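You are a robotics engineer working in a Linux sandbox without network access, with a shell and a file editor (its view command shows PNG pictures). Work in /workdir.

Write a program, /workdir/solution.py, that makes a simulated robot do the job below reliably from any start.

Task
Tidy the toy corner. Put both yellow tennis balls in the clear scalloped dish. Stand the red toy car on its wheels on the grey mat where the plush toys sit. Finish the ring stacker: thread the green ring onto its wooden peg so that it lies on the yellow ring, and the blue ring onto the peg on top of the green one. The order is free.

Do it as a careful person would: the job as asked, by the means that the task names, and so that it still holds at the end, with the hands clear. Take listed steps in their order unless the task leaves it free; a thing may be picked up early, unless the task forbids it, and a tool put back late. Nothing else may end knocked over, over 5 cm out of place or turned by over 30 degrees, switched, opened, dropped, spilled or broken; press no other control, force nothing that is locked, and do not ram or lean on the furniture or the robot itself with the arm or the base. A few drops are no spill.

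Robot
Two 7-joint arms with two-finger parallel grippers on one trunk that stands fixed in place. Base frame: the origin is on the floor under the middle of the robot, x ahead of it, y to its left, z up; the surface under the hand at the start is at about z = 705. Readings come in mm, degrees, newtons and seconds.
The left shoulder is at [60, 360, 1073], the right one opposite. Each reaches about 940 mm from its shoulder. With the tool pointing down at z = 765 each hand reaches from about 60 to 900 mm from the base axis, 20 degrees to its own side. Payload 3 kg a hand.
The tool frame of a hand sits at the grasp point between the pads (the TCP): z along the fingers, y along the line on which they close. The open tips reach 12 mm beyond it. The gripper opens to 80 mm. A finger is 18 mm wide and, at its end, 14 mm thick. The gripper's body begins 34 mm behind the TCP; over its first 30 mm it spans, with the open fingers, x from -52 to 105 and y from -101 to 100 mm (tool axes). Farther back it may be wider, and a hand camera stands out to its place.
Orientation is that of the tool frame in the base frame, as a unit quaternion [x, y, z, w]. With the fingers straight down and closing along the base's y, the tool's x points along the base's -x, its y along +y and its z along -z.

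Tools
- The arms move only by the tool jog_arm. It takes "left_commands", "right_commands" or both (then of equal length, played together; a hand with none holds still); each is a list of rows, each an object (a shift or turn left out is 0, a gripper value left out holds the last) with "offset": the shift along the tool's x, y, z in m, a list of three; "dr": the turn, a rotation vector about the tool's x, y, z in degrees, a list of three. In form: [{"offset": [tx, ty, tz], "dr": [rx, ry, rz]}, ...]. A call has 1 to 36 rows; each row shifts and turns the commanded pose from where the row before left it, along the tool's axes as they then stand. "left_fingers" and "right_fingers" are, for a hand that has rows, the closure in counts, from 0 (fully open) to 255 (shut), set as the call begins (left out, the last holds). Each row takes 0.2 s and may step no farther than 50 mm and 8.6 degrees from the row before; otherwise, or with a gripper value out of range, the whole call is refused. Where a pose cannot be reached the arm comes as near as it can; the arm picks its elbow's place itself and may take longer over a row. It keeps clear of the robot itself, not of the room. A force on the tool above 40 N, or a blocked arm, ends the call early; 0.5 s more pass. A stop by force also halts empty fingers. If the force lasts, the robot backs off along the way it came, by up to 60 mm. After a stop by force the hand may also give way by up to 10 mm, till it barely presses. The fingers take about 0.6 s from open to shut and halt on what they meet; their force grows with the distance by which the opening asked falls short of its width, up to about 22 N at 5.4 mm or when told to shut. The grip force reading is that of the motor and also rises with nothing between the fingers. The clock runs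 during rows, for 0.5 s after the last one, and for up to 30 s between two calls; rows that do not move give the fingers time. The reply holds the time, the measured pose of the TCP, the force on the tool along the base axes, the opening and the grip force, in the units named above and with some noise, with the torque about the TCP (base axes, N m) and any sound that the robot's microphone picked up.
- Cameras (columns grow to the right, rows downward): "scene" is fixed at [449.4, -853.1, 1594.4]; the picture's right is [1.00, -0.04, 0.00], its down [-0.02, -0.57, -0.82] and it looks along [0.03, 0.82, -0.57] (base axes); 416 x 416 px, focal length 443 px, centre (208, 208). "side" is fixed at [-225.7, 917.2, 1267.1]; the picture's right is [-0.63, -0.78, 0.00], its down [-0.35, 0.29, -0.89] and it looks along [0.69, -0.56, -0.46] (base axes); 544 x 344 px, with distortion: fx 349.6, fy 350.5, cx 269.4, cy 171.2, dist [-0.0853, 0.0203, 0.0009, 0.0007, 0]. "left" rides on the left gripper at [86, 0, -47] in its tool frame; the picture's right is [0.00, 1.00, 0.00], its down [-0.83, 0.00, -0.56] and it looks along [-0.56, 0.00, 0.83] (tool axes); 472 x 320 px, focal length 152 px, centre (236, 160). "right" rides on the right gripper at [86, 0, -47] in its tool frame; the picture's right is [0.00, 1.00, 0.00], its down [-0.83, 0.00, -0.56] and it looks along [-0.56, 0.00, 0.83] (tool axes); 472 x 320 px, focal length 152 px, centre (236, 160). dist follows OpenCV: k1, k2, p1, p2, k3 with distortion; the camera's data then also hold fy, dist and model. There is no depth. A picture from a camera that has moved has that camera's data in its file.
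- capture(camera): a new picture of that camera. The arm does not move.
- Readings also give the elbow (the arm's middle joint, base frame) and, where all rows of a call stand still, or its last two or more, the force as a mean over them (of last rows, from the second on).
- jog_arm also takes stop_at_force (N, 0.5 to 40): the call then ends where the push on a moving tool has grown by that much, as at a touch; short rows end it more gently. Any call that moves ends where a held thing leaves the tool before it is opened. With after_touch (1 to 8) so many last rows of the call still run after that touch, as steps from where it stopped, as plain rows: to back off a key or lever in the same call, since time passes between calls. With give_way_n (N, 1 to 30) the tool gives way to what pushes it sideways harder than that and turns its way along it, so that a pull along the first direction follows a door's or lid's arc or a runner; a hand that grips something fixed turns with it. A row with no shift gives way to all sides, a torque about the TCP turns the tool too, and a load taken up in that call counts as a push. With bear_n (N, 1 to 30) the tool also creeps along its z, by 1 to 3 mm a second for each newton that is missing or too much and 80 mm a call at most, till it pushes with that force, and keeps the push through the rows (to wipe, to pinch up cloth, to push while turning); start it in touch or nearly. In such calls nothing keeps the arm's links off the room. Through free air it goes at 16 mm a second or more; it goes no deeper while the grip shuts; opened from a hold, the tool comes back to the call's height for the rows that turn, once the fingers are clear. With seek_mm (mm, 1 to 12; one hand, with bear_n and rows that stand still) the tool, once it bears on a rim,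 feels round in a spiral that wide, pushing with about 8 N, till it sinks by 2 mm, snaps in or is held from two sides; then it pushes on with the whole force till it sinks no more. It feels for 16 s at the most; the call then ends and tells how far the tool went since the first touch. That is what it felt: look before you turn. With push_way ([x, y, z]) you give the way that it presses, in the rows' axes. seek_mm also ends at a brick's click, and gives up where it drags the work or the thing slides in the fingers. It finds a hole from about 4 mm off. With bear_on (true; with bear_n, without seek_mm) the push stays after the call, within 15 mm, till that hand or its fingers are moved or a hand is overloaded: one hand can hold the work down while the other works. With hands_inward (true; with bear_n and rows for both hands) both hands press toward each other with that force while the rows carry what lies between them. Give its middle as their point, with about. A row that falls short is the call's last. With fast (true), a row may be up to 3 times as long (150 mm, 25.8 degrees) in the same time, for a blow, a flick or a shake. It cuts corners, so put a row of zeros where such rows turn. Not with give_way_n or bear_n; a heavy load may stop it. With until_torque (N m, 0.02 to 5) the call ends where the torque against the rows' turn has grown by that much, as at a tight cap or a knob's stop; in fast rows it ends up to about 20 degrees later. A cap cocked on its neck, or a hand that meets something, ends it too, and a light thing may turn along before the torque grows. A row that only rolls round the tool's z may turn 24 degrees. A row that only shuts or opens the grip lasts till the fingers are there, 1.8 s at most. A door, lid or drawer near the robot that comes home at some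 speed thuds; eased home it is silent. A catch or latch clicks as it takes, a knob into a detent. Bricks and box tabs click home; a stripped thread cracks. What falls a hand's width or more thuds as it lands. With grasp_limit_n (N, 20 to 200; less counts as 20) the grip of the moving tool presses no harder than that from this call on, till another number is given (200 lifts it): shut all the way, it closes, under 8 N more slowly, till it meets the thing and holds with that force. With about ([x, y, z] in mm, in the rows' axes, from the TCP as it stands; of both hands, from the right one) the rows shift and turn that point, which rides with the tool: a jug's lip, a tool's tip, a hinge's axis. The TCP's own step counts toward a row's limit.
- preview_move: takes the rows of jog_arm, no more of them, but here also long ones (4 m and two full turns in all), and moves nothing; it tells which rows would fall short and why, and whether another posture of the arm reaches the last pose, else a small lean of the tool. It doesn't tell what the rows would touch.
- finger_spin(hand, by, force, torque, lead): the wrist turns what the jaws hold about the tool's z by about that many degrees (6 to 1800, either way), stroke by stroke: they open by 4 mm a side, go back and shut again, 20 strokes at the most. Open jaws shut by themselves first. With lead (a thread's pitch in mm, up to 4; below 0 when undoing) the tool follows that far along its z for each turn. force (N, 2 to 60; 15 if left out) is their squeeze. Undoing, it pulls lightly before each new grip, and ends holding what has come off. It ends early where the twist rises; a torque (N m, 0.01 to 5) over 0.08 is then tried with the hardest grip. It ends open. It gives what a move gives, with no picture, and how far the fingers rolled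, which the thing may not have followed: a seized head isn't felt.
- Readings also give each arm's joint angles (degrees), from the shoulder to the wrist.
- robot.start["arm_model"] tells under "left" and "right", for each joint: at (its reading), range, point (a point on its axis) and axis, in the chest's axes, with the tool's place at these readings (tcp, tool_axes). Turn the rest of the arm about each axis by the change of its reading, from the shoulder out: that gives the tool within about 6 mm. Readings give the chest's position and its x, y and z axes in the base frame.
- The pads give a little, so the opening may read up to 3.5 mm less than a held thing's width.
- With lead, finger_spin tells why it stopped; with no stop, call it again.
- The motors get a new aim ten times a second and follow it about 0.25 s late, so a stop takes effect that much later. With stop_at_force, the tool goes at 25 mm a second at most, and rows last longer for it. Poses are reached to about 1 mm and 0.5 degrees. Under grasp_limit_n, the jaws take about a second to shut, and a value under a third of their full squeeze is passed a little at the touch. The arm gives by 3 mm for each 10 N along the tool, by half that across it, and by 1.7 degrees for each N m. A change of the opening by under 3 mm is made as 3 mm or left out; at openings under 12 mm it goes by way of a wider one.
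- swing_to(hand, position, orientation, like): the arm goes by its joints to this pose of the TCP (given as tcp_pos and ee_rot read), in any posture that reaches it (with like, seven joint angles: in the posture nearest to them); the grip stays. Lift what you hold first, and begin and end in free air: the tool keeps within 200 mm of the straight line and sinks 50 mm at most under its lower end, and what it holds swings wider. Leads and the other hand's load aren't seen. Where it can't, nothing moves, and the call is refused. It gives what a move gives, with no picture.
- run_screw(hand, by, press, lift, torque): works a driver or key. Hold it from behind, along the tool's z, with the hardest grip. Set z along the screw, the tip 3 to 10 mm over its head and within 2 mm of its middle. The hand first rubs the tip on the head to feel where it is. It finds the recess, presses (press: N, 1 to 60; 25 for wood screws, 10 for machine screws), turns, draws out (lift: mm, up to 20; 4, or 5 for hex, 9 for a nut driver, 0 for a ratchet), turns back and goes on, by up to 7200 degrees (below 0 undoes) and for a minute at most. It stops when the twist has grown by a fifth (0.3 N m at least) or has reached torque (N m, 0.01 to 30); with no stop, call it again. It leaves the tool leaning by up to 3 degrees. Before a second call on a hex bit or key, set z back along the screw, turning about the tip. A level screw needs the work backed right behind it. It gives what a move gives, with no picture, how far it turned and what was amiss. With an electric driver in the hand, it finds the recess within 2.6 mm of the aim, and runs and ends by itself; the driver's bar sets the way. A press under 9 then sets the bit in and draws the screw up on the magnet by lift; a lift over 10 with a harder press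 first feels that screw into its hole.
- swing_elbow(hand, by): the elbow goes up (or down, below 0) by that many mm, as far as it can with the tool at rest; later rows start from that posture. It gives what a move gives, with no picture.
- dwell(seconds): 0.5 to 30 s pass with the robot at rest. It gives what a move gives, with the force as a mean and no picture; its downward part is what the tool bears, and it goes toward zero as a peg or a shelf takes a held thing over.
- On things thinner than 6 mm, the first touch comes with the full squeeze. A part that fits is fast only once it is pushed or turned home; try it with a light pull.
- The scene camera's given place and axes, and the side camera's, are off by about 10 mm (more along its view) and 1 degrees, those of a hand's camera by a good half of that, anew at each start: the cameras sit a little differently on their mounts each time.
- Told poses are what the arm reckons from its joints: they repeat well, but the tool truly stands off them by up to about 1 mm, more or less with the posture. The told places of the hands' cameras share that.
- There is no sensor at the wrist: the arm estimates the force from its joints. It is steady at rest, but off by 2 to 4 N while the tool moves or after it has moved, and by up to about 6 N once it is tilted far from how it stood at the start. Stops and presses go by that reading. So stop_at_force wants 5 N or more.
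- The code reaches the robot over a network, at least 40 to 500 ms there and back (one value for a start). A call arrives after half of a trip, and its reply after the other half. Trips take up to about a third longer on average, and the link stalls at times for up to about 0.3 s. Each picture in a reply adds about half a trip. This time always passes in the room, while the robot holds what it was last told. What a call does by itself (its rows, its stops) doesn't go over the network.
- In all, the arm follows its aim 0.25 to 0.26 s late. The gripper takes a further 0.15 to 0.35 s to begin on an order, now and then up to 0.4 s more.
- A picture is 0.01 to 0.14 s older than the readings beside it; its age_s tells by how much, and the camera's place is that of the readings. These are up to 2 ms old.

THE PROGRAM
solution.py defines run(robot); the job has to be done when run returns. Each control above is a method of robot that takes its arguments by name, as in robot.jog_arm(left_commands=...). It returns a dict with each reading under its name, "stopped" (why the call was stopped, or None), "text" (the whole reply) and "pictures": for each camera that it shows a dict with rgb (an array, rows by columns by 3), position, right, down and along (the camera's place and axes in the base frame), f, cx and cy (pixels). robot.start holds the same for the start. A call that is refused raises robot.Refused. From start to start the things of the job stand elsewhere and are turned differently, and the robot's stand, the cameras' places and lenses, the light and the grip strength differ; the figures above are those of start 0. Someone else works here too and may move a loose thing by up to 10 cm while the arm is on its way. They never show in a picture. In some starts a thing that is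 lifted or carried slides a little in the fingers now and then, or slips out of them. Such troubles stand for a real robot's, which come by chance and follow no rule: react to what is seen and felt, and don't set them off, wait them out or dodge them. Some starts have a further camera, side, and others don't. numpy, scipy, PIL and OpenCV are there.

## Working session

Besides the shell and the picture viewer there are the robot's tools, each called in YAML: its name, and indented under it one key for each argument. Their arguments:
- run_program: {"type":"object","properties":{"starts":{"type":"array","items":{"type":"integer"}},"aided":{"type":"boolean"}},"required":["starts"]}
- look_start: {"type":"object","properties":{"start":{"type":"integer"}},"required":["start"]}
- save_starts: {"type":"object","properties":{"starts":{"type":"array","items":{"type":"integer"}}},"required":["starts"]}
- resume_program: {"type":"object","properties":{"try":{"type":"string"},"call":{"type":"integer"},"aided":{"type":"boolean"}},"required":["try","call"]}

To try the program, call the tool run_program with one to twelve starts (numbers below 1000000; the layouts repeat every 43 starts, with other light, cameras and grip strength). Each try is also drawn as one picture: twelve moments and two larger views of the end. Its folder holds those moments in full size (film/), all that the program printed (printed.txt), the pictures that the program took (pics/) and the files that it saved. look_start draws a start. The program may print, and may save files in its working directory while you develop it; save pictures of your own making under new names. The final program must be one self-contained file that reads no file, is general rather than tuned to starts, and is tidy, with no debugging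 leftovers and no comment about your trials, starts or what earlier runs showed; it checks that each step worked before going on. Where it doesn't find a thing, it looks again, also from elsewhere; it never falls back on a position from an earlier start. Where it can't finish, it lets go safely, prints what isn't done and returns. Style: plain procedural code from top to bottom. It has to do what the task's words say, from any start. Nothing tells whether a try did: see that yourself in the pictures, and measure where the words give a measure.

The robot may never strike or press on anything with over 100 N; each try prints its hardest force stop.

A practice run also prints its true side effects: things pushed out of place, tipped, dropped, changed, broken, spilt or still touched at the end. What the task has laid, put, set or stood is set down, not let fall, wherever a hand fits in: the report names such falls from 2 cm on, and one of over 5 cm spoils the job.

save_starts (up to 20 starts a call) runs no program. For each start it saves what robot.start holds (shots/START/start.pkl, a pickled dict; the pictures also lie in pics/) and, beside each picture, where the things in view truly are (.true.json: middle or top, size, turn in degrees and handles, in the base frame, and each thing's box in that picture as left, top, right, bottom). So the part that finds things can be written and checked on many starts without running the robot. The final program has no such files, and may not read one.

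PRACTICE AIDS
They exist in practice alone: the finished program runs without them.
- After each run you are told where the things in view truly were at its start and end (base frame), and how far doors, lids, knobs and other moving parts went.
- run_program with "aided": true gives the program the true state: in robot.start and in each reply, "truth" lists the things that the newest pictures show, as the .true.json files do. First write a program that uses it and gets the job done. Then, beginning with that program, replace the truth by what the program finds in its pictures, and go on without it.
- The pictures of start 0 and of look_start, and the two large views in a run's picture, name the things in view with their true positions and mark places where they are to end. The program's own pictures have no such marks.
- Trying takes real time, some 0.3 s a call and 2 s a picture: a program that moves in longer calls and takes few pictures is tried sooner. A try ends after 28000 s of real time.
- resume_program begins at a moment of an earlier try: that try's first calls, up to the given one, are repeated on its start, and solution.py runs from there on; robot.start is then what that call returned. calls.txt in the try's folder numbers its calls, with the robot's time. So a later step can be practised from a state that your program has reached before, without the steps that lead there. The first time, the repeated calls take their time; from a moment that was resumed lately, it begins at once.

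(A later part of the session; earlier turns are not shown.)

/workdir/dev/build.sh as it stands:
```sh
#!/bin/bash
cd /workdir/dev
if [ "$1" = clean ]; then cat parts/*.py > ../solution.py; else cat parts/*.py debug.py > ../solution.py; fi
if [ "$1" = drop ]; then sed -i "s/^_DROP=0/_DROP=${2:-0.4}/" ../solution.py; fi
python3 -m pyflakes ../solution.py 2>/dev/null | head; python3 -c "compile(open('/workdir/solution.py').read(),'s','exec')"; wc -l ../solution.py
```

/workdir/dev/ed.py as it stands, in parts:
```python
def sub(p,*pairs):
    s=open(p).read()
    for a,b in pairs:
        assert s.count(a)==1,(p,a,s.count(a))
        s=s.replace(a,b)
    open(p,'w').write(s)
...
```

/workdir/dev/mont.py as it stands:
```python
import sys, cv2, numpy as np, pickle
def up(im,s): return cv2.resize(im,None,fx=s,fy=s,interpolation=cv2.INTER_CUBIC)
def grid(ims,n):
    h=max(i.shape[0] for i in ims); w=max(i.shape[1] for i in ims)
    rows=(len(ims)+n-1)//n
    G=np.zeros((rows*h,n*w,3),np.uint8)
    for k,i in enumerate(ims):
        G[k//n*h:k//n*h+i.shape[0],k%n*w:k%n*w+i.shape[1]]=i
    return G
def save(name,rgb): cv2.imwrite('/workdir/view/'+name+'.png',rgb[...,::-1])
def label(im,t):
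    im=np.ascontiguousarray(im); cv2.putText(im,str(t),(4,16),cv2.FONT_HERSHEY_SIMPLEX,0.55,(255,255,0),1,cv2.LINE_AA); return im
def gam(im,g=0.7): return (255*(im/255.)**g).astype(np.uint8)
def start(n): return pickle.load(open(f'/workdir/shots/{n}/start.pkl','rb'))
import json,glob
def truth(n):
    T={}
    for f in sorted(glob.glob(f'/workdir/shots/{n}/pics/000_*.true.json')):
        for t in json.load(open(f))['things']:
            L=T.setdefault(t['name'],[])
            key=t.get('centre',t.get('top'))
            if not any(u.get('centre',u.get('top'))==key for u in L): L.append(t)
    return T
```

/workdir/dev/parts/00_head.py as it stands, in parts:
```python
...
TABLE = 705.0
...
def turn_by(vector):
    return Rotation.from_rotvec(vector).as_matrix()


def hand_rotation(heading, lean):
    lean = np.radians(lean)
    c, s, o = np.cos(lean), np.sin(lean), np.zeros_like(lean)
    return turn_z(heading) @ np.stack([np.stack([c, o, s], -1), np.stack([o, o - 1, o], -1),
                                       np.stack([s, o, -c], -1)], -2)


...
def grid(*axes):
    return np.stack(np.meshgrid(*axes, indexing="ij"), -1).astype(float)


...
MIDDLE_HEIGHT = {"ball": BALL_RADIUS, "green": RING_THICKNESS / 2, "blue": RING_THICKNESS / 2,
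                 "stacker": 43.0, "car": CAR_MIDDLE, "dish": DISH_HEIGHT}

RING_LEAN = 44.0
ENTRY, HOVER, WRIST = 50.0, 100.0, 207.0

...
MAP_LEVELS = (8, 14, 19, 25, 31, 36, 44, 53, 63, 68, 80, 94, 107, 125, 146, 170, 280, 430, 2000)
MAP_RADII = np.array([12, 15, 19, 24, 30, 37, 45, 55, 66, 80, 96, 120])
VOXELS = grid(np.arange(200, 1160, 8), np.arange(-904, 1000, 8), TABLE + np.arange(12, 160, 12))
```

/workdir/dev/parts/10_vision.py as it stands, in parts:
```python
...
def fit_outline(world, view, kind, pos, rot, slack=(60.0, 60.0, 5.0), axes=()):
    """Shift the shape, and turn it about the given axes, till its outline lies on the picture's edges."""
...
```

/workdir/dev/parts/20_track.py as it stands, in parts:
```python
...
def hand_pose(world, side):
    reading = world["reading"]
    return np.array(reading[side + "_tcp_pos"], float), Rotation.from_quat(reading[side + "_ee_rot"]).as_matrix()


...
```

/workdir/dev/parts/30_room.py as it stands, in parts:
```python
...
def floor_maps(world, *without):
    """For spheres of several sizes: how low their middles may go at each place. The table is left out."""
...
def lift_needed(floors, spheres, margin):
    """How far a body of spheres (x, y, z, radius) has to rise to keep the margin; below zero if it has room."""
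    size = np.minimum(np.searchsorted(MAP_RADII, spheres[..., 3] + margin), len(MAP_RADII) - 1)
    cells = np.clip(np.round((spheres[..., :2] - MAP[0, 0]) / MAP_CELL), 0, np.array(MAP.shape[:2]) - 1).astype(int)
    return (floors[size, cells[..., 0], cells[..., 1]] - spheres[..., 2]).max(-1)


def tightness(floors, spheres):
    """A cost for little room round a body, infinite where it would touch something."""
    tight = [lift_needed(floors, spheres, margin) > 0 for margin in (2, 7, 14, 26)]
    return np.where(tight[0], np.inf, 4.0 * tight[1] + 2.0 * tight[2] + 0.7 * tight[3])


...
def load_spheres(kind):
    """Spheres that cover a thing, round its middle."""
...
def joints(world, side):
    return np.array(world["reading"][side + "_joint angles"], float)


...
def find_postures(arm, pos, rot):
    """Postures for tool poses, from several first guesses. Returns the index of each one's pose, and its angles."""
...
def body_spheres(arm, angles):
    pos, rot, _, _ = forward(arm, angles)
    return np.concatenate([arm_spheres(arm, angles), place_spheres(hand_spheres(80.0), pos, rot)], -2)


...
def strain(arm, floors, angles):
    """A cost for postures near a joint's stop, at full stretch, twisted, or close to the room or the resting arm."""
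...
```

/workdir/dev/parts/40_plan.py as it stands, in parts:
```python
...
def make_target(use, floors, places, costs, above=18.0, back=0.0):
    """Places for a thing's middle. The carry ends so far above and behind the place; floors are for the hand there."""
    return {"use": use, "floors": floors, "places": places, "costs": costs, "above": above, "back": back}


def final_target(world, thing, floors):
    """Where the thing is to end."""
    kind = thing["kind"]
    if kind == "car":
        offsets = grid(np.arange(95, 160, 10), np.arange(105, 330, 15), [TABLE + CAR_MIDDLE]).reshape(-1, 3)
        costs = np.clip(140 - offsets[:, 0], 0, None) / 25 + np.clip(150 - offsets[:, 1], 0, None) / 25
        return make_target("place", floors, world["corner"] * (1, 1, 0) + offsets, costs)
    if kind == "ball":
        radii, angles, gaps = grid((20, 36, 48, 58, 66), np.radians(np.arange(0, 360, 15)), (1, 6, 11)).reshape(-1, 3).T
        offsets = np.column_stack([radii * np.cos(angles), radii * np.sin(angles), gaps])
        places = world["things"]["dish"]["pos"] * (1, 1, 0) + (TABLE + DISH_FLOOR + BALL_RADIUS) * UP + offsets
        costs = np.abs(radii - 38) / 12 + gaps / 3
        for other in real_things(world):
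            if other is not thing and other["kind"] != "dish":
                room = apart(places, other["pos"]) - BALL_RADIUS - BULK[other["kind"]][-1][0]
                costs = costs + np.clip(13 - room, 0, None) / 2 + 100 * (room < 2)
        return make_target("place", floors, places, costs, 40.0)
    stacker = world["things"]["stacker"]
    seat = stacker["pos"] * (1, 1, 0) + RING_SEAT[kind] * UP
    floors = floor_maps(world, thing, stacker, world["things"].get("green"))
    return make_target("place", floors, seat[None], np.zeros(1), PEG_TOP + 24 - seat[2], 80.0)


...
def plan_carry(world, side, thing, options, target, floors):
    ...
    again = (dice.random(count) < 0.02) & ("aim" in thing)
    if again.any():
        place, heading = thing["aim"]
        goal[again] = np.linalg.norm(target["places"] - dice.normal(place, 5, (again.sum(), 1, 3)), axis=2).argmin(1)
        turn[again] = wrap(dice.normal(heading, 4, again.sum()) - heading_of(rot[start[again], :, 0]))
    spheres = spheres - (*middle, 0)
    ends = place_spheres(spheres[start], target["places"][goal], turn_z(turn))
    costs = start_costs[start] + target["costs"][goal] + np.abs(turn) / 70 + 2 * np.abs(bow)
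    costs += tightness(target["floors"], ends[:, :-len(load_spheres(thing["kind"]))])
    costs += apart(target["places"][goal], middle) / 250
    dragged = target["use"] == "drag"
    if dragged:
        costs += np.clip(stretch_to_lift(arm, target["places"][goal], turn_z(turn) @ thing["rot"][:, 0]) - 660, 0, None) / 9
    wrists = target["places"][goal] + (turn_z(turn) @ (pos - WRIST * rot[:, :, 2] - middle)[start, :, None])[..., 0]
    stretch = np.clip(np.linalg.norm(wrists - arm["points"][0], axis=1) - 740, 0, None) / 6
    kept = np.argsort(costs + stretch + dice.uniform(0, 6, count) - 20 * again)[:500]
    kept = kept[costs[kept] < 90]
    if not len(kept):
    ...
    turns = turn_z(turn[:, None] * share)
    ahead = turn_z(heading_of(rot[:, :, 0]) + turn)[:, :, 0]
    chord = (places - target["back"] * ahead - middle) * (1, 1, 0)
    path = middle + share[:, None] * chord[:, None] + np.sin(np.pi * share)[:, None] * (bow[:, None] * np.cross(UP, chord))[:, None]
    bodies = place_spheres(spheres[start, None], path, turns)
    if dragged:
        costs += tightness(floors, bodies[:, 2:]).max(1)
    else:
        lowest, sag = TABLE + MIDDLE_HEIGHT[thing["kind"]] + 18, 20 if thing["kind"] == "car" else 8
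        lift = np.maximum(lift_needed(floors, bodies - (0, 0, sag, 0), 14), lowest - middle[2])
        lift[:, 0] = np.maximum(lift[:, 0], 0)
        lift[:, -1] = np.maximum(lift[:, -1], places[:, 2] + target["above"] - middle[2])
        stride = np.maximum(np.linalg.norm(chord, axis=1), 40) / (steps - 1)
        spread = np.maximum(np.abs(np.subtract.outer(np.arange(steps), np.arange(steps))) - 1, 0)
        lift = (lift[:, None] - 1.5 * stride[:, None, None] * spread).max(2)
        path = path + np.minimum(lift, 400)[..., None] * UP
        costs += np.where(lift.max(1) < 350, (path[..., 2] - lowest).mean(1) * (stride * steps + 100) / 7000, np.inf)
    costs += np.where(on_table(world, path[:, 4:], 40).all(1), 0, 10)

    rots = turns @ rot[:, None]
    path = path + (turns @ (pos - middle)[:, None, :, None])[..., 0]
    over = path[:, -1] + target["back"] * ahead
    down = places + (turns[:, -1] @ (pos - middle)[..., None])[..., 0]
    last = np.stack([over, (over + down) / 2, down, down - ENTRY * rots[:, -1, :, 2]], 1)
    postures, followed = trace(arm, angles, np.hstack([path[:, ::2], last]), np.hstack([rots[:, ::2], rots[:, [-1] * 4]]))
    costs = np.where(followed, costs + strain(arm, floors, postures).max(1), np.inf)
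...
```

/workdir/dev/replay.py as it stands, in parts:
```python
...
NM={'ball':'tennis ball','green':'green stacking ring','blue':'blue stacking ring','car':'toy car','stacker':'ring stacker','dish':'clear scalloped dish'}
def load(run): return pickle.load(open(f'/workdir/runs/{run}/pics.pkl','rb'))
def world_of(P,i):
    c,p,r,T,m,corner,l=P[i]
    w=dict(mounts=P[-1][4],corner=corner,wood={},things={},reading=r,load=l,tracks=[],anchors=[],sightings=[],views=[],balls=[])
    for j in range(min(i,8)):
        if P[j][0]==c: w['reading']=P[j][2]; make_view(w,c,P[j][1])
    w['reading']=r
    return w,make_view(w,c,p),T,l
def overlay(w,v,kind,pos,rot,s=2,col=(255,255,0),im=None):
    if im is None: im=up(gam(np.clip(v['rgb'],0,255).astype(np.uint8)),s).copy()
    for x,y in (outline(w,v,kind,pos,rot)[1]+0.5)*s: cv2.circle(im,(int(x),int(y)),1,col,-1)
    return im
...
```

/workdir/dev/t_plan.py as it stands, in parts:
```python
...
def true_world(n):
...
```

```bash
cd /workdir; sed -n 52,100p runs/010_start59/log.txt | cut -c1-260; sed -n 210,256p runs/010_start59/log.txt | cut -c1-260
```

```text
 #44 look 11 right ca(q0.99 d150)[3.4 0.5]y0
  #45 t95 jog_arm r 11  p [ 840.6 -230.9  749.2] q [6, 63, 3, 83, -7, -2, -178]  F [0.6, -3.0, 1.8] w 79.9  
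  #46 t97 jog_arm r 1 255 p [ 840.6 -231.3  749.4] q [6, 63, 3, 83, -7, -2, -178]  F [1.0, -3.1, 1.6] w 38.2  
t97 grasp car right place True (0.2s)
  #47 t101 jog_arm r 13  p [876.4 -77.4 800. ] q [22, 70, -5, 60, -2, 15, -171]  F [-0.7, -1.9, -1.9] w 38.2  
 #48 look 12 scene st(q0.71 d929)[ 0.  -0.2] caH[ 4.2  0.2 -0.4]y-0 ba(q0.80 d1238)[1.8 1. ] gr(q1.00 d1116)[-0.7  0.4] bl(q1.00 d1011)[ 0.1 -0.5] ba(q0.75 d1283)[0.4 0.9]
      moved toy car [840.0, -231.0, 736.0] -> [875.0, -77.0, 787.0]
  #49 t106 jog_arm r 12  p [803.6  89.8 820.5] q [35, 69, -6, 59, -4, 18, -164]  F [-1.1, -3.7, -0.6] w 38.2  
 #50 look 13 right ma(q0.38 d279)@[711. -15. 705.] caH[ 4.2 -0.1  0.1]y-0 ba(q0.94 d315)[1.7 0.6]
      moved toy car [875.0, -77.0, 787.0] -> [802.0, 91.0, 807.0]
t106 carry place [805.9  90.3 736. ] (2.9s)
t108 DROP car [806.  91. 780.]
  #51 t111 jog_arm r 22  p [802.8  89.9 781.5] q [35, 75, -6, 54, -4, 17, -163]  F [0.7, -2.7, -0.2] w 37.8 by as much as was asked 
t111 glide short by [-0.5  0.7 46.1] (0.0s)
  #52 t112 jog_arm r 12  p [803.5  90.4 781. ] q [35, 75, -6, 53, -5, 17, -162]  F [0.3, -2.7, 0.5] w 37.8 stopped in row 2 (right hand): the force on the tool changed by as much as was asked; the commanded pose now lies on the row's line, as far along as t 
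t112 glide short by [ 0.2  1.2 45.6] (0.0s)
  #53 t114 jog_arm r 4  p [802.8  89.2 820.2] q [34, 69, -6, 59, -5, 19, -163]  F [-1.4, -2.8, -1.5] w 37.8  
t114 lower False z 70.8 (0.0s)
  #54 t115 jog_arm r 1  p [803.7  89.8 819.9] q [34, 69, -4, 58, -6, 18, -165]  F [-0.6, -3.9, -1.5] w 37.8  
 #55 look 14 right ma(q0.40 d280)@[711. -15. 705.] caH[13.2  6.9 19.5]y-1tilt20 ba(q0.94 d313)[1.6 0.4]
      moved toy car [802.0, 91.0, 807.0] -> [793.0, 84.0, 787.0]
t115 carry place [805.9  90.2 736. ] (1.1s)
  #56 t119 jog_arm r 22  p [803.6  89.9 781.2] q [33, 75, -4, 53, -6, 18, -165]  F [0.0, -2.5, -0.9] w 37.8 stopped in row 13 (right hand): the force on the tool changed by as much as was asked; the commanded pose now lies on the row's line, as far along as  
t119 glide short by [ 0.2  0.8 45.8] (0.0s)
  #57 t120 jog_arm r 12  p [803.8  89.9 781.2] q [33, 75, -4, 53, -7, 18, -164]  F [-0.4, -2.9, -1.1] w 37.8 stopped in row 3 (right hand): the force on the tool changed by as much as was asked; the commanded pose now lies on the row's line, as far along as t 
t120 glide short by [ 0.4  0.8 45.8] (0.0s)
  #58 t122 jog_arm r 4  p [803.2  89.4 819.5] q [33, 69, -3, 59, -7, 18, -164]  F [0.4, -3.3, -1.4] w 37.8  
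t122 lower False z 70.1 (0.0s)
  #59 t123 jog_arm r 1  p [803.5  89.6 819.4] q [33, 69, -3, 59, -7, 18, -164]  F [0.4, -3.7, -1.6] w 37.8  
 #60 look 15 right ma(q0.39 d279)@[711. -15. 705.] caH[14.   6.7 19. ]y-1tilt20 ba(q0.96 d314)[1.5 0.4]
t123 carry place [805.9  90.1 736. ] (1.2s)
  #61 t127 jog_arm r 21  p [803.8  89.6 781.2] q [32, 75, -3, 53, -8, 18, -164]  F [0.0, -3.9, 0.2] w 37.8 stopped in row 12 (right hand): the force on the tool changed by as much as was asked; the commanded pose now lies on the row's line, as far along as  
t127 glide short by [ 0.4  0.6 45.8] (0.0s)
  #62 t128 jog_arm r 12  p [803.8  89.5 781.2] q [32, 75, -3, 53, -8, 18, -164]  F [-1.1, -3.8, 1.0] w 37.8 stopped in row 3 (right hand): the force on the tool changed by as much as was asked; the commanded pose now lies on the row's line, as far along as t 
t128 glide short by [ 0.4  0.5 45.8] (0.0s)
  #63 t129 jog_arm r 4  p [802.5  89.  818.6] q [32, 69, -2, 59, -9, 18, -163]  F [0.5, -0.8, -0.4] w 37.8  
t129 lower False z 69.2 (0.0s)
  #64 t133 jog_arm r 9  p [733.3 169.6 771.9] q [43, 73, -8, 58, -12, 15, -150]  F [1.1, -2.6, 4.6] w 37.8  
 #65 look 16 right caH[ 5.9  1.8 21.5]y0 ba(q0.93 d200)[1.2 0.2]
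      moved toy car [792.0, 84.0, 787.0] -> [730.0, 169.0, 737.0]
t133 carry shift [735. 170. 736.] (1.3s)
  #66 t134 jog_arm r 1  p [732.5 169.1 771.3] q [43, 73, -8, 59, -12, 15, -150]  F [1.1, -2.7, 3.9] w 37.8  
  #67 t135 jog_arm r 9  p [732.2 169.4 770.5] q [43, 73, -8, 59, -12, 15, -150]  F [0.4, -1.3, 1.2] w 37.8 stopped in row 3 (right hand): the force on the tool changed by as much as was asked; the commanded pose now lies on the row's line, as far along as t 
t135 glide short by [-0.2  0.6 35.1] (0.0s)
  #68 t136 jog_arm r 9  p [732.1 168.2 770.6] q [43, 73, -8, 59, -12, 15, -150]  F [0.0, -2.3, 0.9] w 37.8 stopped in row 3 (right hand): the force on the tool changed by as much as was asked; the commanded pose now lies on the row's line, as far along as t 
t136 glide short by [-0.3 -0.6 35.2] (0.0s)
t136 lower True z 21.2 (0.0s)
  #69 t138 jog_arm r 1 0 p [732.1 168.1 770.5] q [43, 73, -8, 59, -12, 16, -150]  F [0.6, -2.9, 0.7] w 79.9  
  #70 t140 jog_arm r 10  p [705.1 157.6 911.6] q [45, 49, -8, 81, -13, 18, -150]  F [-1.0, -2.9, -1.3] w 79.9  
t304 grasp blue right place True (0.2s)
  #143 t309 jog_arm r 16  p [ 624.3 -318.5  879.1] q [-50, 29, 56, 133, -114, 40, -57]  F [2.0, -3.7, -1.6] w 58.3  
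    load blue was [-3.2  0.   6.8] now [-3.3 -0.3  6.9] 
 #144 look 36 right di(q0.57 d395)[-0.2  0.6] gr(q0.99 d203)[ 1.4 -0.6] blH[ 0.5 -0.3 -0.2]
      moved blue stacking ring [667.0, -192.0, 714.0] -> [626.0, -319.0, 872.0]
t309 carry place [ 698.6 -357.3  802. ] (1.8s)
t311 DROP blue [ 647. -330.  872.]
  #145 t314 jog_arm r 7  p [ 674.7 -345.8  879.3] q [-49, 35, 53, 124, -114, 40, -64]  F [0.7, -1.9, -1.1] w 0.0 by as much as was asked 
t314 glide short by [-21.7  10.7   0.2] (0.0s)
t314 lower False z 70.0 (0.0s)
  #146 t315 jog_arm r 1 0 p [ 674.7 -345.9  879.3] q [-49, 35, 53, 124, -114, 40, -64]  F [0.7, -1.9, -1.1] w 79.6  
  #147 t318 jog_arm r 10  p [ 644.3 -330.1 1015.7] q [-64, 6, 66, 132, -81, 24, -81]  F [1.6, -2.9, -0.2] w 79.6  
  #148 t321 dwell r   p [ 644.4 -330.3 1015.7] q [-64, 6, 66, 132, -81, 24, -81]  F [1.4, -3.4, -0.2] w 79.6  
 #149 look 37 right ma(q0.53 d528)@[711. -15. 705.] di(q0.75 d499)[-0.   0.6] ca(q0.92 d647)[2.4 1.9]y-1 gr(q1.00 d331)[ 0.1 -0.2] bl(q1.00 d412)[-0.9  0.7]tilt180 gr?(q1.00 d331)[-1.3 -2.6]
      moved blue stacking ring [626.0, -319.0, 872.0] -> [605.0, -310.0, 714.0]
t321 plan_pick blue@[ 604. -309.  714.] right place c4.9 head -40 lean 44 -> [ 699. -357.  802.] (1.9s)
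  #150 t326 swing_to r   p [ 611.1 -294.3  923.1] q [-18, 11, 26, 135, -87, 27, -61] dq 2 F [0.8, -3.4, -1.3] w 79.6  
  #151 t328 swing_to r   p [ 576.4 -285.6  857.4] q [23, 16, -11, 137, -93, 31, -41] dq 1 F [0.6, -3.1, -0.8] w 79.6  
 #152 look 38 right di(q0.45 d371)[0.1 0.5] gr(q0.87 d206)[ 0.1 -1.1] bl(q1.00 d245)[ 0.5 -0. ]tilt180
t328 plan_pick blue@[ 606. -310.  714.] right place c4.1 head -40 lean 44 -> [ 699. -357.  802.] (1.9s)
  #153 t331 jog_arm r 1  p [ 576.7 -286.5  856.9] q [23, 16, -11, 137, -93, 31, -42]  F [1.3, -3.6, -0.4] w 79.6  
  #154 t335 jog_arm r 20  p [ 577.9 -286.4  757.7] q [23, 32, -10, 129, -105, 31, -24]  F [0.4, -2.4, -1.2] w 79.6  
 #155 look 39 right st(q0.61 d155)[ 0.8 -0.4] gr(q0.86 d132)[-1.1  0.2] bl(q0.96 d144)[0.9 0.4]tilt180
  #156 t338 jog_arm r 11  p [ 604.2 -308.6  721.3] q [20, 40, -10, 122, -110, 29, -22]  F [-0.3, -2.6, -0.3] w 79.6  
  #157 t340 jog_arm r 1 255 p [ 604.2 -308.6  721.4] q [20, 40, -10, 122, -110, 29, -22]  F [-0.2, -2.5, -0.3] w 58.3  
t340 grasp blue right place True (0.2s)
  #158 t344 jog_arm r 11  p [ 636.2 -304.8  879.1] q [19, 19, -11, 128, -88, 28, -51]  F [-0.3, -3.5, -2.6] w 58.3  
    load blue was [-3.7 -0.   6.7] now [-3.8 -0.7  6.6] 
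 #159 look 40 right di(q0.44 d388)[0.2 0.4] gr(q0.99 d202)[ 0.2 -0.6] blH[ 0.1 -0.4 -0.3]tilt180
      moved blue stacking ring [605.0, -310.0, 714.0] -> [638.0, -305.0, 872.0]
t344 carry place [ 698.6 -357.3  802. ] (2.1s)
  #160 t347 jog_arm r 7  p [ 697.  -356.9  878. ] q [14, 26, -13, 118, -86, 23, -58]  F [0.6, -2.7, -0.6] w 58.3  
    load blue was [-3.8 -0.7  6.6] now [-3.2 -0.8  6.2] 
 #161 look 41 right blH[ 1.1 -0.5  0.3]tilt180
      moved blue stacking ring [638.0, -305.0, 872.0] -> [698.0, -357.0, 871.0]
  #162 t352 jog_arm r 21  p [ 695.8 -355.4  809. ] q [14, 36, -14, 114, -95, 22, -46]  F [2.4, -4.6, 1.2] w 58.3 stopped in row 20 (right hand): the force on the tool changed by as much as was asked; the commanded pose now lies on the row's line, as far along 
t352 glide short by [-0.7  1.2 14.3] (0.0s)
t352 lower True z 0.3 (0.5s)
  #163 t354 jog_arm r 1 0 p [ 695.8 -355.4  808.9] q [14, 36, -14, 114, -95, 22, -46]  F [2.6, -4.6, 1.1] w 79.9  
  #164 t356 jog_arm r 10  p [ 668.7 -333.5  944.4] q [16, 14, -11, 126, -78, 27, -67]  F [0.2, -3.2, -1.5] w 79.9  
 #165 look 42 right di(q0.35 d454)[0.4 0.4] bl(q1.00 d239)[ 1.3 -0.4]tilt180
      moved blue stacking ring [698.0, -357.0, 871.0] -> [697.0, -356.0, 802.0]
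t356 plan_pick ball@[677. 303. 738.] left place c5.0 head 60 lean 45 -> [725.   1. 743.] (1.3s)
  #166 t361 swing_to r   p [ 531.2 -505.2 1060. ] q [-4, -13, -6, 139, -39, 48, -46] dq 1 F [-1.2, -1.4, -1.3] w 79.9  
  #167 t363 swing_to r   p [ 360.1 -499.6 1094.6] q [-28, -41, 3, 152, 2, 68, -27] dq 1 F [-1.5, -1.9, 0.6] w 79.9  
  #168 t366 swing_to l   p [290.6 280.2 840.8] q [2, 7, 40, 159, -43, 68, -27] dq 0 F [-0.8, -3.1, -1.5] w 79.9  
  #169 t368 swing_to l   p [658.5 270.  875.7] q [24, 26, -7, 118, -64, 46, -52] dq 1 F [-0.7, -1.4, -1.9] w 79.9  
```

```bash
cd /workdir/dev; cat lib.py ed.py t_show.py t_dbg.py t_plan.py; cat replay.py | head -40
```

```text
import glob
src=''.join(open(f).read() for f in sorted(glob.glob('/workdir/dev/parts/*.py')))
exec(compile(src,'solution','exec'))
def sub(p,*pairs):
    s=open(p).read()
    for a,b in pairs:
        assert s.count(a)==1,(p,a,s.count(a))
        s=s.replace(a,b)
    open(p,'w').write(s)
def cut(p,a,b,new):
    s=open(p).read(); i=s.index(a); j=s.index(b,i) if b else len(s); open(p,'w').write(s[:i]+new+s[j:])
from replay import *
run,kind=sys.argv[1:3]; P=load(run); ims=[]
for i in map(int,sys.argv[3:]):
    w,v,T,l=world_of(P,i-1)
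    tp=true_pose(T,kind,v['told_pos'])
    im=None
    if tp is not None:
        im=overlay(w,v,kind,*tp,s=2)
        f=fit_outline(w,v,kind,*tp,axes=[UP] if kind=='car' else [])
        print(i,'from truth',None if f is None else (f['pos']-tp[0],round(f['quality'],2),is_car(w,v,f) if kind=='car' else ''))
        c=project(w,v,tp[0])*2
    else: im=up(gam(np.clip(v['rgb'],0,255).astype(np.uint8)),2).copy(); c=np.array(im.shape[1::-1])/2
    for f in find_shapes(w,v,kind):
        print('    found',f['pos'],'q%.2f m%.2f'%(f['quality'],f['match']),'yaw %.0f'%heading_of(f['rot'][:,0]),'' if tp is None else 'true yaw %.0f'%heading_of(tp[1][:,0]))
        im=overlay(w,v,kind,f['pos'],f['rot'],s=2,col=(0,255,255),im=im)
    x,y=np.clip(c.astype(int)-(210,150),0,np.array(im.shape[1::-1])-(420,300)); ims.append(label(im[y:y+300,x:x+420],i))
save('show',mont.grid(ims,3))
from replay import *
import lib
P=load(sys.argv[1]); w,v,T,l=world_of(P,int(sys.argv[2])-1); kind=sys.argv[3]
fo=lib.fit_outline; ic=lib.is_car
def f2(*a,**k):
    r=fo(*a,**k); print('  try',a[3],'yaw %.0f'%heading_of(a[4][:,0]),'->',None if r is None else (r['pos'],'yaw %.0f q%.2f'%(heading_of(r['rot'][:,0]),r['quality']))); return r
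def i2(*a):
    r=ic(*a); print(' is_car',r,a[2]['pos']); return r
lib.fit_outline=f2; lib.is_car=i2
print(true_pose(T,kind,v['told_pos'])[0]); print(len(lib.find_shapes(w,v,kind)))
from lib import *
from mont import start,truth,pickle
import time,sys
np.set_printoptions(suppress=True,linewidth=170,precision=2)
NM={'ball':'tennis ball','green':'green stacking ring','blue':'blue stacking ring','car':'toy car','stacker':'ring stacker','dish':'clear scalloped dish'}
def true_world(n):
    s=start(n); T=truth(n); corner=np.array(T['grey top'][0]['top'])-[203,224,0.]
    w=dict(mounts={c:np.zeros(6) for c in s['pictures']},corner=corner,wood={},things={},reading=s,tracks=[],anchors=[],sightings=[],views=[],balls=[],load=None,
           arms={h:make_arm(s,h) for h in HANDS},dice=np.random.default_rng(0))
    w['free votes']=np.zeros(VOXELS.shape[:-1],int); w['full votes']=np.zeros(VOXELS.shape[:-1],int)
    for k,nm in NM.items():
        for t in T[nm]:
            th=dict(kind=k,pos=np.array([*t['centre'][:2],TABLE+MIDDLE_HEIGHT[k]]),rot=turn_z(t['yaw'] if k=='car' else 0.),shifts=0)
            w['things'][k]=th
            if k=='ball': w['balls'].append(th)
    for nm,L in T.items():
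        for t in L:
            if nm not in NM.values() and 'size' in t and 'centre' in t and 'stacking' not in nm:
                c=np.array(t['centre']); loc=(VOXELS-c)@turn_z(t['yaw'])
                w['full votes'][(np.abs(loc)<np.array(t['size'])/2+2).all(-1)]=9
    return w
if __name__=='__main__':
  for n in map(int,sys.argv[1:]):
    w=true_world(n); out=[]; t0=time.time()
    for th in [w['things'][k] for k in ('car','green','blue')]+w['balls']:
        for tr in range(4):
            p=plan_pick(w,th,0.01)
            if p is None: out.append(th['kind']+' NONE'); break
            o=p['option']; zs=np.array([q[0][2] for q in p['path']])-o['pos'][2]
            turn=wrap(heading_of(p['path'][-1][1][:,0])-heading_of(o['rot'][:,0]))
            out.append('%s:%s %s%s c%.0f L%.0f t%.0f z%.0f'%(th['kind'][:2],p['side'][0],p['use'],'' if p['use']=='place' else '%.0f'%apart(p['place'],th['pos']),p['cost'],np.degrees(np.arccos(-o['rot'][2,2])),turn,zs.max()))
            th['pos']=p['place']; th['rot']=turn_z(turn)@th['rot'] if th['kind']=='car' else th['rot']
            if p['use']=='place': break
            th['shifts']+=1
    print(n,'%.0fs'%(time.time()-t0),' | '.join(out),flush=True)
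from lib import *
import pickle,sys,mont
from mont import save,up,gam,label
np.set_printoptions(suppress=True,linewidth=170,precision=1)
NM={'ball':'tennis ball','green':'green stacking ring','blue':'blue stacking ring','car':'toy car','stacker':'ring stacker','dish':'clear scalloped dish'}
def load(run): return pickle.load(open(f'/workdir/runs/{run}/pics.pkl','rb'))
def world_of(P,i):
    c,p,r,T,m,corner,l=P[i]
    w=dict(mounts=P[-1][4],corner=corner,wood={},things={},reading=r,load=l,tracks=[],anchors=[],sightings=[],views=[],balls=[])
    for j in range(min(i,8)):
        if P[j][0]==c: w['reading']=P[j][2]; make_view(w,c,P[j][1])
    w['reading']=r
    return w,make_view(w,c,p),T,l
def overlay(w,v,kind,pos,rot,s=2,col=(255,255,0),im=None):
    if im is None: im=up(gam(np.clip(v['rgb'],0,255).astype(np.uint8)),s).copy()
    for x,y in (outline(w,v,kind,pos,rot)[1]+0.5)*s: cv2.circle(im,(int(x),int(y)),1,col,-1)
    return im
def true_pose(T,kind,near):
    u=min((u for u in T if u['name']==NM[kind]),key=lambda u:np.linalg.norm(np.array(u['centre'])-near),default=None)
    if u is None: return None
    p=np.array(u['centre'],float)
    if kind=='stacker': p[2]=TABLE+43
    return p,turn_z(u['yaw'] if kind=='car' else 0.)
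```

```bash
cd /workdir/dev; cat > t_held.py <<'E'
from replay import *
import glob,os
ims=[]
for run in sorted(glob.glob('/workdir/runs/'+sys.argv[1])):
    run=os.path.basename(run)
    if not os.path.exists(f'/workdir/runs/{run}/pics.pkl'): continue
    P=load(run)
    for i,(c,p,r,T,m,corner,l) in enumerate(P):
        if l is None or l['thing']['kind']!=sys.argv[2] or c!=l['side']: continue
        w,v,T,l=world_of(P,i); th=l['thing']; kind=th['kind']
        pos,rot=hand_pose(w,c)
        fits=[fit_outline(w,v,kind,th['pos']+rot@sl,turn_by(np.radians(a)*rot[:,1])@th['rot'],(8.,3.,8.),axes=[rot[:,1]] if kind=='car' else [])
              for sl in grid((0,-10,10),[0],(0,-10,10)).reshape(-1,3) for a in ((0,-15,15) if kind=='car' else (0,))]
        f=max(filter(None,fits),key=lambda f:f['quality'],default=None)
        u=min((u for u in T if u['name']==NM[kind]),key=lambda u:np.linalg.norm(np.array(u['centre'])-th['pos']),default=None)
        print(run,i+1,'belief err',None if u is None else (th['pos']-u['centre'],u.get('tilt')),'fit',None if f is None else ('q%.2f'%f['quality'],f['pos']-(th['pos'] if u is None else u['centre']),'tilt %.0f'%np.degrees(np.arccos(min(1,f['rot'][2,2])))),'first q%.2f'%(fits[0] or {'quality':0})['quality'])
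        if len(ims)<int(sys.argv[3]) :
            im=overlay(w,v,kind,th['pos'],th['rot'],s=1)
            if f: im=overlay(w,v,kind,f['pos'],f['rot'],s=1,col=(0,255,255),im=im)
            ims.append(label(im,run+' %d'%(i+1)))
if ims: save('show',mont.grid(ims,3))
E
python3 t_held.py '010_*' car 12; python3 t_held.py '009_*' car 0
```

```text
010_start55 14 belief err (array([-0.6, -0.7,  0.3]), 0) fit ('q0.93', array([-0.5, -0.7, -0.7]), 'tilt 1') first q0.93
010_start56 9 belief err (array([-8.1, -2.8, 18.7]), 0) fit ('q0.97', array([ 0.5,  0.7, -1.3]), 'tilt 1') first q0.63
010_start56 10 belief err (array([-7.9, -3.4, 18.8]), 0) fit ('q0.99', array([ 0.3, -0.1, -1.3]), 'tilt 1') first q0.97
010_start56 15 belief err (array([ 0.6, -0.7,  0. ]), 0) fit ('q0.58', array([ 1.4,  0.9, -0.8]), 'tilt 1') first q0.55
010_start57 10 belief err (array([ 8.7, -1. , 18.8]), 0) fit ('q0.91', array([19.1, -2.2, -2.4]), 'tilt 42') first q0.00
010_start57 11 belief err (array([ 8.5,  2.2, 19. ]), 0) fit ('q0.91', array([18.8,  5.2, -2.4]), 'tilt 42') first q0.00
010_start58 10 belief err (array([-2.6, -1.5, 18.2]), 0) fit ('q0.98', array([-0.5, -1.5,  1.1]), 'tilt 1') first q0.96
010_start58 11 belief err (array([-2.4, -1.3, 18.1]), 0) fit ('q0.93', array([-0.2, -1.2,  1.6]), 'tilt 1') first q0.92
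010_start59 13 belief err (array([ 4.2, -0.1,  0.1]), 0) fit ('q0.90', array([19.5,  7. , -3.1]), 'tilt 39') first q0.68
010_start59 14 belief err (array([13.2,  6.9, 19.5]), 20) fit ('q0.47', array([16. ,  8.4, -8.9]), 'tilt 13') first q0.00
010_start59 15 belief err (array([14. ,  6.7, 19. ]), 20) fit ('q0.44', array([16.1,  8. , -9. ]), 'tilt 16') first q0.00
010_start59 16 belief err (array([ 5.9,  1.8, 21.5]), 2) fit ('q0.93', array([ 0.5, -0.5, -1.8]), 'tilt 1') first q0.00
010_start59 20 belief err (array([1.4, 0.3, 0.1]), 0) fit ('q1.00', array([19.5,  8.5, -3.6]), 'tilt 43') first q0.75
010_start60 12 belief err (array([ 0.2, -1.4, -0.8]), 0) fit ('q0.60', array([ 2.1, -1.8, -4.6]), 'tilt 1') first q0.56
009_start43 10 belief err (array([-1.8, -2.2,  0.1]), 0) fit ('q0.72', array([ 1.2, -1.9, -4.4]), 'tilt 0') first q0.68
009_start44 10 belief err (array([ 0.6,  0.3, -0.1]), 0) fit ('q0.58', array([ 0.2,  1.7, -5.4]), 'tilt 2') first q0.56
009_start45 39 belief err (array([ 1.1,  0.7, -0.2]), 0) fit ('q0.86', array([ 0.1,  1.5, -1.1]), 'tilt 1') first q0.86
009_start46 10 belief err (array([ 0.2, -2.3, -0. ]), 0) fit ('q0.73', array([11.5, 11.9, -4.2]), 'tilt 27') first q0.55
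009_start47 12 belief err (array([-3.8,  0.8, -0.1]), 0) fit ('q0.72', array([ 0.4,  0.3, -4.3]), 'tilt 0') first q0.69
009_start48 36 belief err (array([-0.9,  0.8,  0.1]), 0) fit ('q0.83', array([ 1.7,  1.3, -5.5]), 'tilt 6') first q0.60
009_start49 13 belief err (array([-8.6,  2.8, 18.7]), 0) fit ('q0.99', array([ 2. , -0.8,  0.1]), 'tilt 0') first q0.96
009_start50 13 belief err (array([-4.6, -3.7, 18.3]), 0) fit ('q0.78', array([-0. , -1.3,  1.1]), 'tilt 1') first q0.77
009_start50 17 belief err (array([ 1.8,  0.7, 19.2]), 0) fit ('q0.80', array([ 0.7, -0.4,  1.1]), 'tilt 2') first q0.80
009_start51 13 belief err (array([ 1.1, -0.3, 18.2]), 0) fit ('q1.00', array([-0.3, -1.3, -1.8]), 'tilt 1') first q1.00
009_start52 13 belief err (array([-1.5, -0.1, -0.2]), 0) fit ('q0.57', array([ 0.8,  1.5, -4.2]), 'tilt 0') first q0.54
009_start53 11 belief err (array([-1.1, -1.2,  0.3]), 0) fit ('q0.77', array([12.7, 12.1, -2.6]), 'tilt 26') first q0.67
009_start54 10 belief err (array([-3.3, -0.7, -0.4]), 0) fit ('q0.66', array([-0.3,  0.5, -2.9]), 'tilt 0') first q0.66
```

View /workdir/view/show.png

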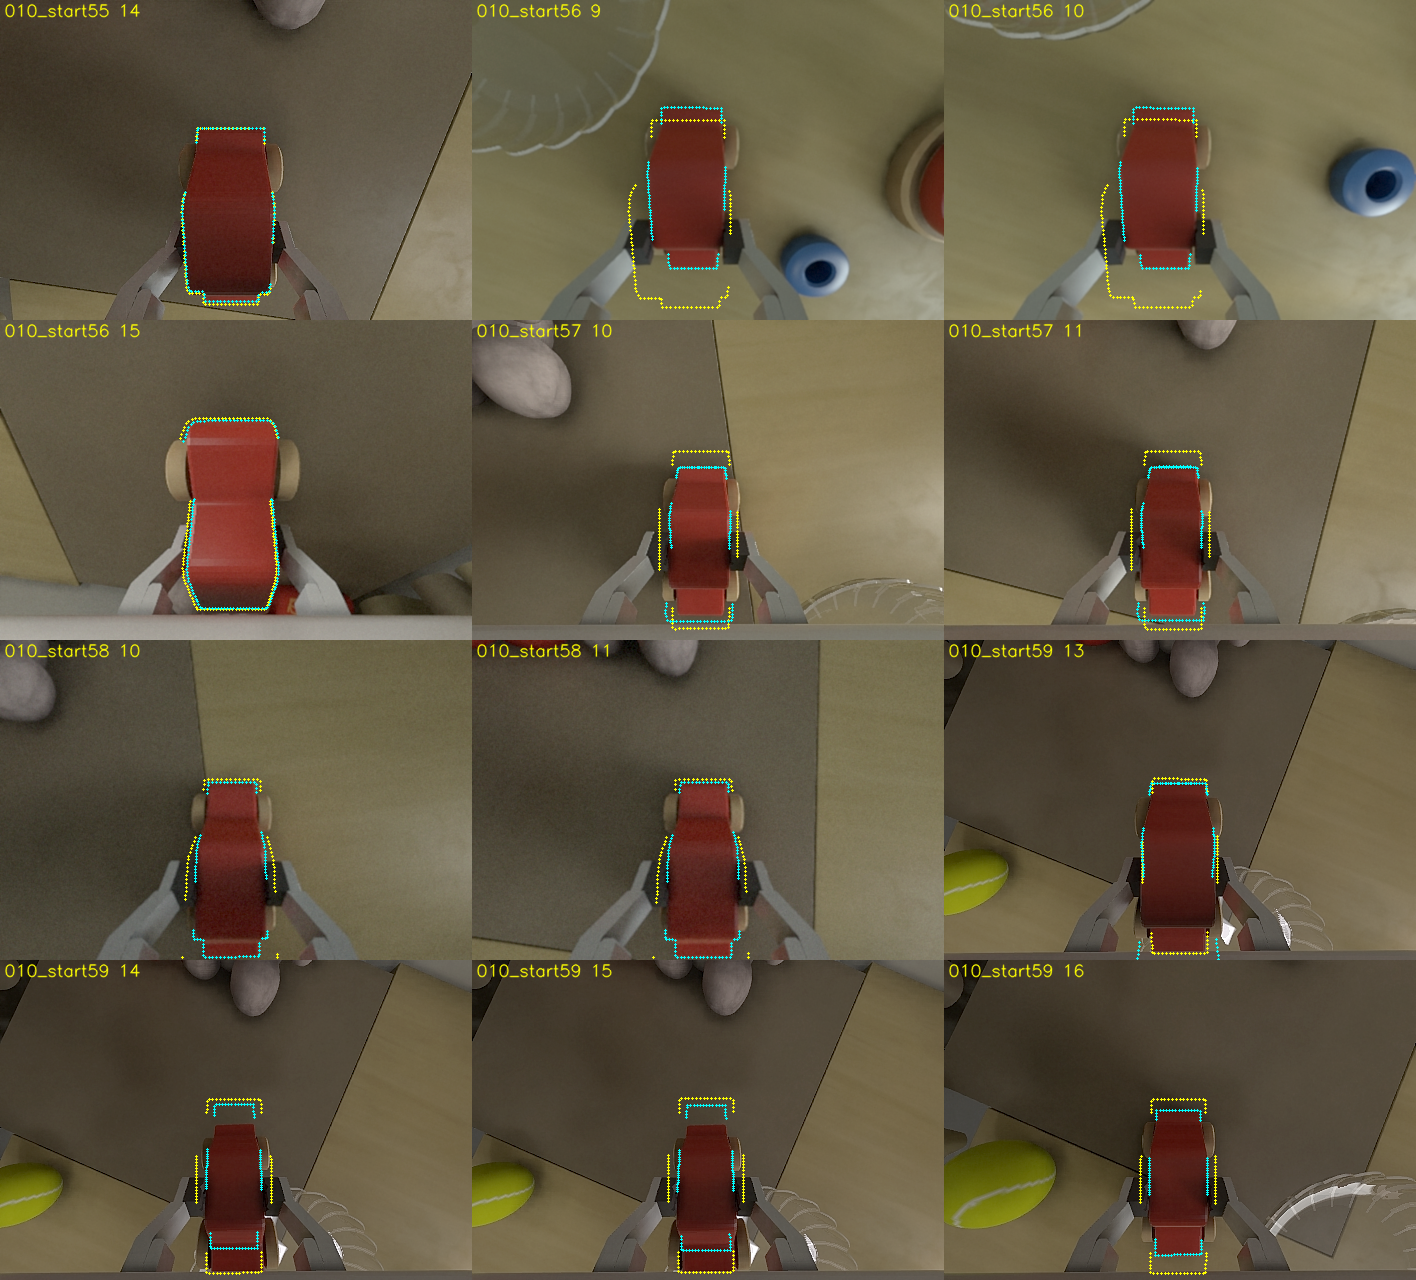

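```bash
cd /workdir/dev; python3 - <<'E'
from ed import *
sub('parts/00_head.py',
 ("MAP_RADII = np.array([12, 15, 19, 24, 30, 37, 45, 55, 66, 80, 96, 120])","MAP_RADII = np.array([12, 15, 19, 24, 30, 37, 47, 56, 66, 80, 96, 120])"),
 ("RING_LEAN = 44.0\n","# How far a thing may sag in the fingers, beyond the usual margin, when it is carried over another.\nSAG = {\"car\": 20.0, \"green\": 8.0, \"blue\": 8.0, \"ball\": 0.0}\nRING_LEAN = 44.0\n"))
sub('parts/40_plan.py',
 ("""    costs += tightness(target["floors"], ends[:, :-len(load_spheres(thing["kind"]))])\n""",
  """    costs += tightness(target["floors"], ends[:, :-1] if thing["kind"] == "ball" else ends)\n"""),
 ("""        lowest, sag = TABLE + MIDDLE_HEIGHT[thing["kind"]] + 18, 20 if thing["kind"] == "car" else 8
        lift = np.maximum(lift_needed(floors, bodies - (0, 0, sag, 0), 14), lowest - middle[2])
""","""        lowest = TABLE + MIDDLE_HEIGHT[thing["kind"]] + 18
        lift = np.maximum(lift_needed(floors, bodies - (0, 0, SAG[thing["kind"]], 0), 14), lowest - middle[2])
"""),
 ("return make_target(\"place\", floors, places, costs, 40.0)","return make_target(\"place\", floors, places, costs, 38.0)"))
E
python3 - <<'E'
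import sys; sys.path.insert(0,'/workdir/dev')
from t_plan import *
w=true_world(0); arm=w['arms']['left']
i,a=find_postures(arm,np.array([[3000.,0,0]]),hand_rotation(0.,0.)[None]); print(i,a.shape)
fl=floor_maps(w); print(strain(arm,fl,a), lift_needed(fl,body_spheres(arm,a),35), np.abs(a-joints(w,'left')).max(1))
E
(python3 t_plan.py 0 1 2 3 4 & python3 t_plan.py 5 6 7 8 9 & python3 t_plan.py 10 11 12 13 14 & python3 t_plan.py 15 16 17 18 19; wait) | sort -n; nproc
```

```text
[] (0, 7)
[] [] []
0 14s ca:l place c5 L35 t36 z18 | gr:r place c5 L44 t90 z158 | bl:l place c4 L44 t0 z158 | ba:l place c3 L15 t0 z45 | ba:l place c7 L15 t-104 z45
1 20s ca:r place c4 L43 t8 z18 | gr:r place c5 L44 t56 z158 | bl:r place c4 L44 t0 z158 | ba:l place c4 L15 t3 z45 | ba:l place c5 L15 t0 z92
2 15s ca:l place c14 L49 t0 z18 | gr:l place c5 L44 t0 z158 | bl:l place c4 L44 t0 z158 | ba:l place c4 L15 t0 z45 | ba:l place c6 L15 t-16 z94
3 13s ca:l place c5 L49 t11 z18 | gr:l place c5 L44 t-18 z158 | bl:r place c4 L44 t0 z158 | ba:l place c5 L45 t0 z45 | ba:l place c6 L15 t-1 z68
4 23s ca:l drag112 c20 L30 t80 z0 | ca:l place c3 L35 t4 z18 | gr:r place c5 L44 t51 z158 | bl:r place c4 L44 t-40 z158 | ba:l place c3 L15 t0 z45 | ba:r place c4 L0 t0 z45
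5 23s ca:l drag130 c29 L30 t-24 z0 | ca:l place c2 L0 t0 z18 | gr:r place c5 L44 t3 z158 | bl:r place c4 L44 t-34 z158 | ba:l place c3 L0 t0 z45 | ba:r place c9 L30 t-61 z45
6 20s ca:l drag101 c21 L38 t77 z0 | ca:l place c3 L35 t0 z18 | gr:r place c5 L44 t29 z158 | bl:r place c4 L44 t-21 z158 | ba:l place c3 L0 t-2 z45 | ba:l place c8 L15 t-6 z45
7 26s ca:r drag112 c21 L30 t-47 z0 | ca:r shift492 c32 L0 t-9 z53 | ca:l place c3 L24 t0 z18 | gr:r place c6 L44 t75 z158 | bl:r place c4 L44 t-27 z158 | ba:l place c4 L45 t0 z45 | ba:r place c6 L0 t0 z48
8 18s ca:l drag121 c21 L38 t74 z0 | ca:l place c2 L35 t0 z18 | gr:r place c5 L44 t3 z158 | bl:l place c5 L44 t-31 z158 | ba:l place c3 L0 t0 z45 | ba:l place c9 L15 t179 z45
9 12s ca:r drag102 c27 L38 t58 z0 | ca:r shift321 c28 L24 t0 z18 | ca:l place c3 L24 t10 z18 | gr:r place c5 L44 t0 z158 | bl:r place c4 L44 t0 z158 | ba:l place c4 L0 t0 z45 | ba:l place c5 L0 t30 z45
10 15s ca:l drag87 c18 L46 t-47 z0 | ca:l place c2 L35 t0 z18 | gr:r place c4 L44 t3 z158 | bl:l place c4 L44 t0 z158 | ba:l place c3 L0 t0 z45 | ba:l place c4 L0 t0 z47
11 18s ca:l place c4 L35 t4 z18 | gr:r place c5 L44 t28 z158 | bl:r place c4 L44 t0 z158 | ba:l place c3 L15 t5 z45 | ba:r place c6 L15 t0 z49
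12 16s ca:l place c3 L49 t0 z18 | gr:r place c4 L44 t0 z158 | bl:r place c4 L44 t0 z158 | ba:l place c3 L0 t0 z45 | ba:r place c6 L15 t-13 z45
13 25s ca:r shift431 c23 L24 t-33 z25 | ca:l place c6 L0 t0 z70 | gr:r place c5 L44 t-29 z158 | bl:r place c3 L44 t0 z158 | ba:l place c3 L0 t-3 z45 | ba:r place c7 L15 t0 z45
14 17s ca:r place c9 L24 t127 z18 | gr:r place c4 L44 t-2 z158 | bl:r place c4 L44 t1 z158 | ba:r place c5 L45 t0 z45 | ba:r place c5 L0 t0 z45
15 19s ca:r place c12 L35 t87 z18 | gr:r place c4 L44 t6 z158 | bl:r place c3 L44 t0 z158 | ba:l place c4 L15 t-23 z45 | ba:r place c6 L0 t0 z63
16 31s ca:r drag89 c30 L30 t-92 z0 | ca:r shift443 c28 L12 t4 z69 | ca:l place c4 L24 t0 z19 | gr:r place c4 L44 t0 z158 | bl:r place c10 L44 t-16 z158 | ba:l place c4 L45 t-21 z45 | ba:r place c5 L0 t3 z53
17 15s ca:l drag116 c21 L30 t81 z0 | ca:l place c3 L43 t0 z18 | gr:l place c4 L44 t0 z158 | bl:r place c3 L44 t0 z158 | ba:l place c3 L0 t0 z45 | ba:r place c6 L15 t0 z78
18 18s ca:r drag91 c18 L30 t-40 z0 | ca:r place c6 L43 t28 z18 | gr:r place c5 L44 t-42 z158 | bl:r place c5 L44 t0 z158 | ba:l place c3 L0 t0 z45 | ba:r place c7 L0 t-44 z60
19 10s ca:l drag131 c32 L30 t81 z0 | ca:l place c3 L43 t0 z18 | gr:r place c5 L44 t8 z158 | bl:r place c3 L44 t0 z158 | ba:l place c3 L15 t-3 z45 | ba:l place c9 L30 t-109 z52
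2
```

```bash
cd /workdir/dev; python3 - <<'E'
from ed import *
sub('parts/40_plan.py',
 ("""        costs += np.where(lift.max(1) < 350, (path[..., 2] - lowest).mean(1) * (stride * steps + 100) / 7000, np.inf)
""","""        height = path[..., 2] - lowest
        costs += np.where(lift.max(1) < 350, height.mean(1) * (stride * steps + 100) / 7000, np.inf)
        costs += (height.max(1) - height[:, -1]) / 12
"""))
E
(python3 t_plan.py 1 2 3 13 7 & python3 t_plan.py 15 16 17 18 9; wait) | sort -n; ./build.sh; grep -n "^_DROP" ../solution.py
```

```text
1 9s ca:r place c4 L43 t8 z18 | gr:r place c5 L44 t56 z158 | bl:r place c4 L44 t0 z158 | ba:l place c4 L15 t3 z45 | ba:l place c6 L15 t0 z45
2 7s ca:l place c14 L49 t0 z18 | gr:l place c5 L44 t0 z158 | bl:l place c4 L44 t0 z158 | ba:l place c4 L15 t0 z45 | ba:l place c8 L15 t0 z63
3 7s ca:l place c5 L49 t11 z18 | gr:l place c5 L44 t-18 z158 | bl:r place c4 L44 t0 z158 | ba:l place c5 L45 t0 z45 | ba:l place c9 L45 t0 z52
7 14s ca:r drag112 c21 L30 t-47 z0 | ca:r shift453 c34 L0 t-28 z70 | ca:l place c4 L24 t0 z18 | gr:r place c6 L44 t77 z158 | bl:r place c4 L44 t35 z158 | ba:l place c4 L45 t0 z45 | ba:r place c7 L0 t0 z48
9 11s ca:r drag102 c27 L38 t58 z0 | ca:r shift321 c28 L24 t0 z18 | ca:l place c3 L24 t10 z18 | gr:r place c5 L44 t0 z158 | bl:r place c4 L44 t0 z158 | ba:l place c4 L0 t0 z45 | ba:l place c5 L0 t30 z45
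13 13s ca:r shift429 c23 L24 t-25 z18 | ca:l place c10 L0 t-4 z70 | gr:r place c5 L44 t-29 z158 | bl:r place c3 L44 t0 z158 | ba:l place c3 L15 t2 z45 | ba:r place c7 L30 t0 z48
15 9s ca:r place c12 L35 t87 z18 | gr:r place c4 L44 t6 z158 | bl:r place c3 L44 t0 z158 | ba:l place c4 L15 t-17 z45 | ba:r place c6 L15 t29 z45
16 15s ca:r drag89 c30 L30 t-92 z0 | ca:r shift429 c31 L12 t-25 z70 | ca:l place c7 L24 t0 z37 | gr:r place c4 L44 t0 z158 | bl:r place c10 L44 t-16 z158 | ba:l place c4 L45 t-21 z45 | ba:r place c6 L0 t3 z53
17 7s ca:l drag116 c21 L30 t81 z0 | ca:l place c3 L43 t0 z18 | gr:l place c4 L44 t0 z158 | bl:r place c3 L44 t0 z158 | ba:l place c3 L0 t0 z45 | ba:r place c8 L15 t-24 z45
18 9s ca:r drag91 c18 L30 t-40 z0 | ca:r place c6 L43 t28 z18 | gr:r place c5 L44 t-42 z158 | bl:r place c5 L44 t0 z158 | ba:l place c3 L0 t0 z45 | ba:r place c8 L0 t-44 z60
1526 ../solution.py
1439:_DROP=0
```

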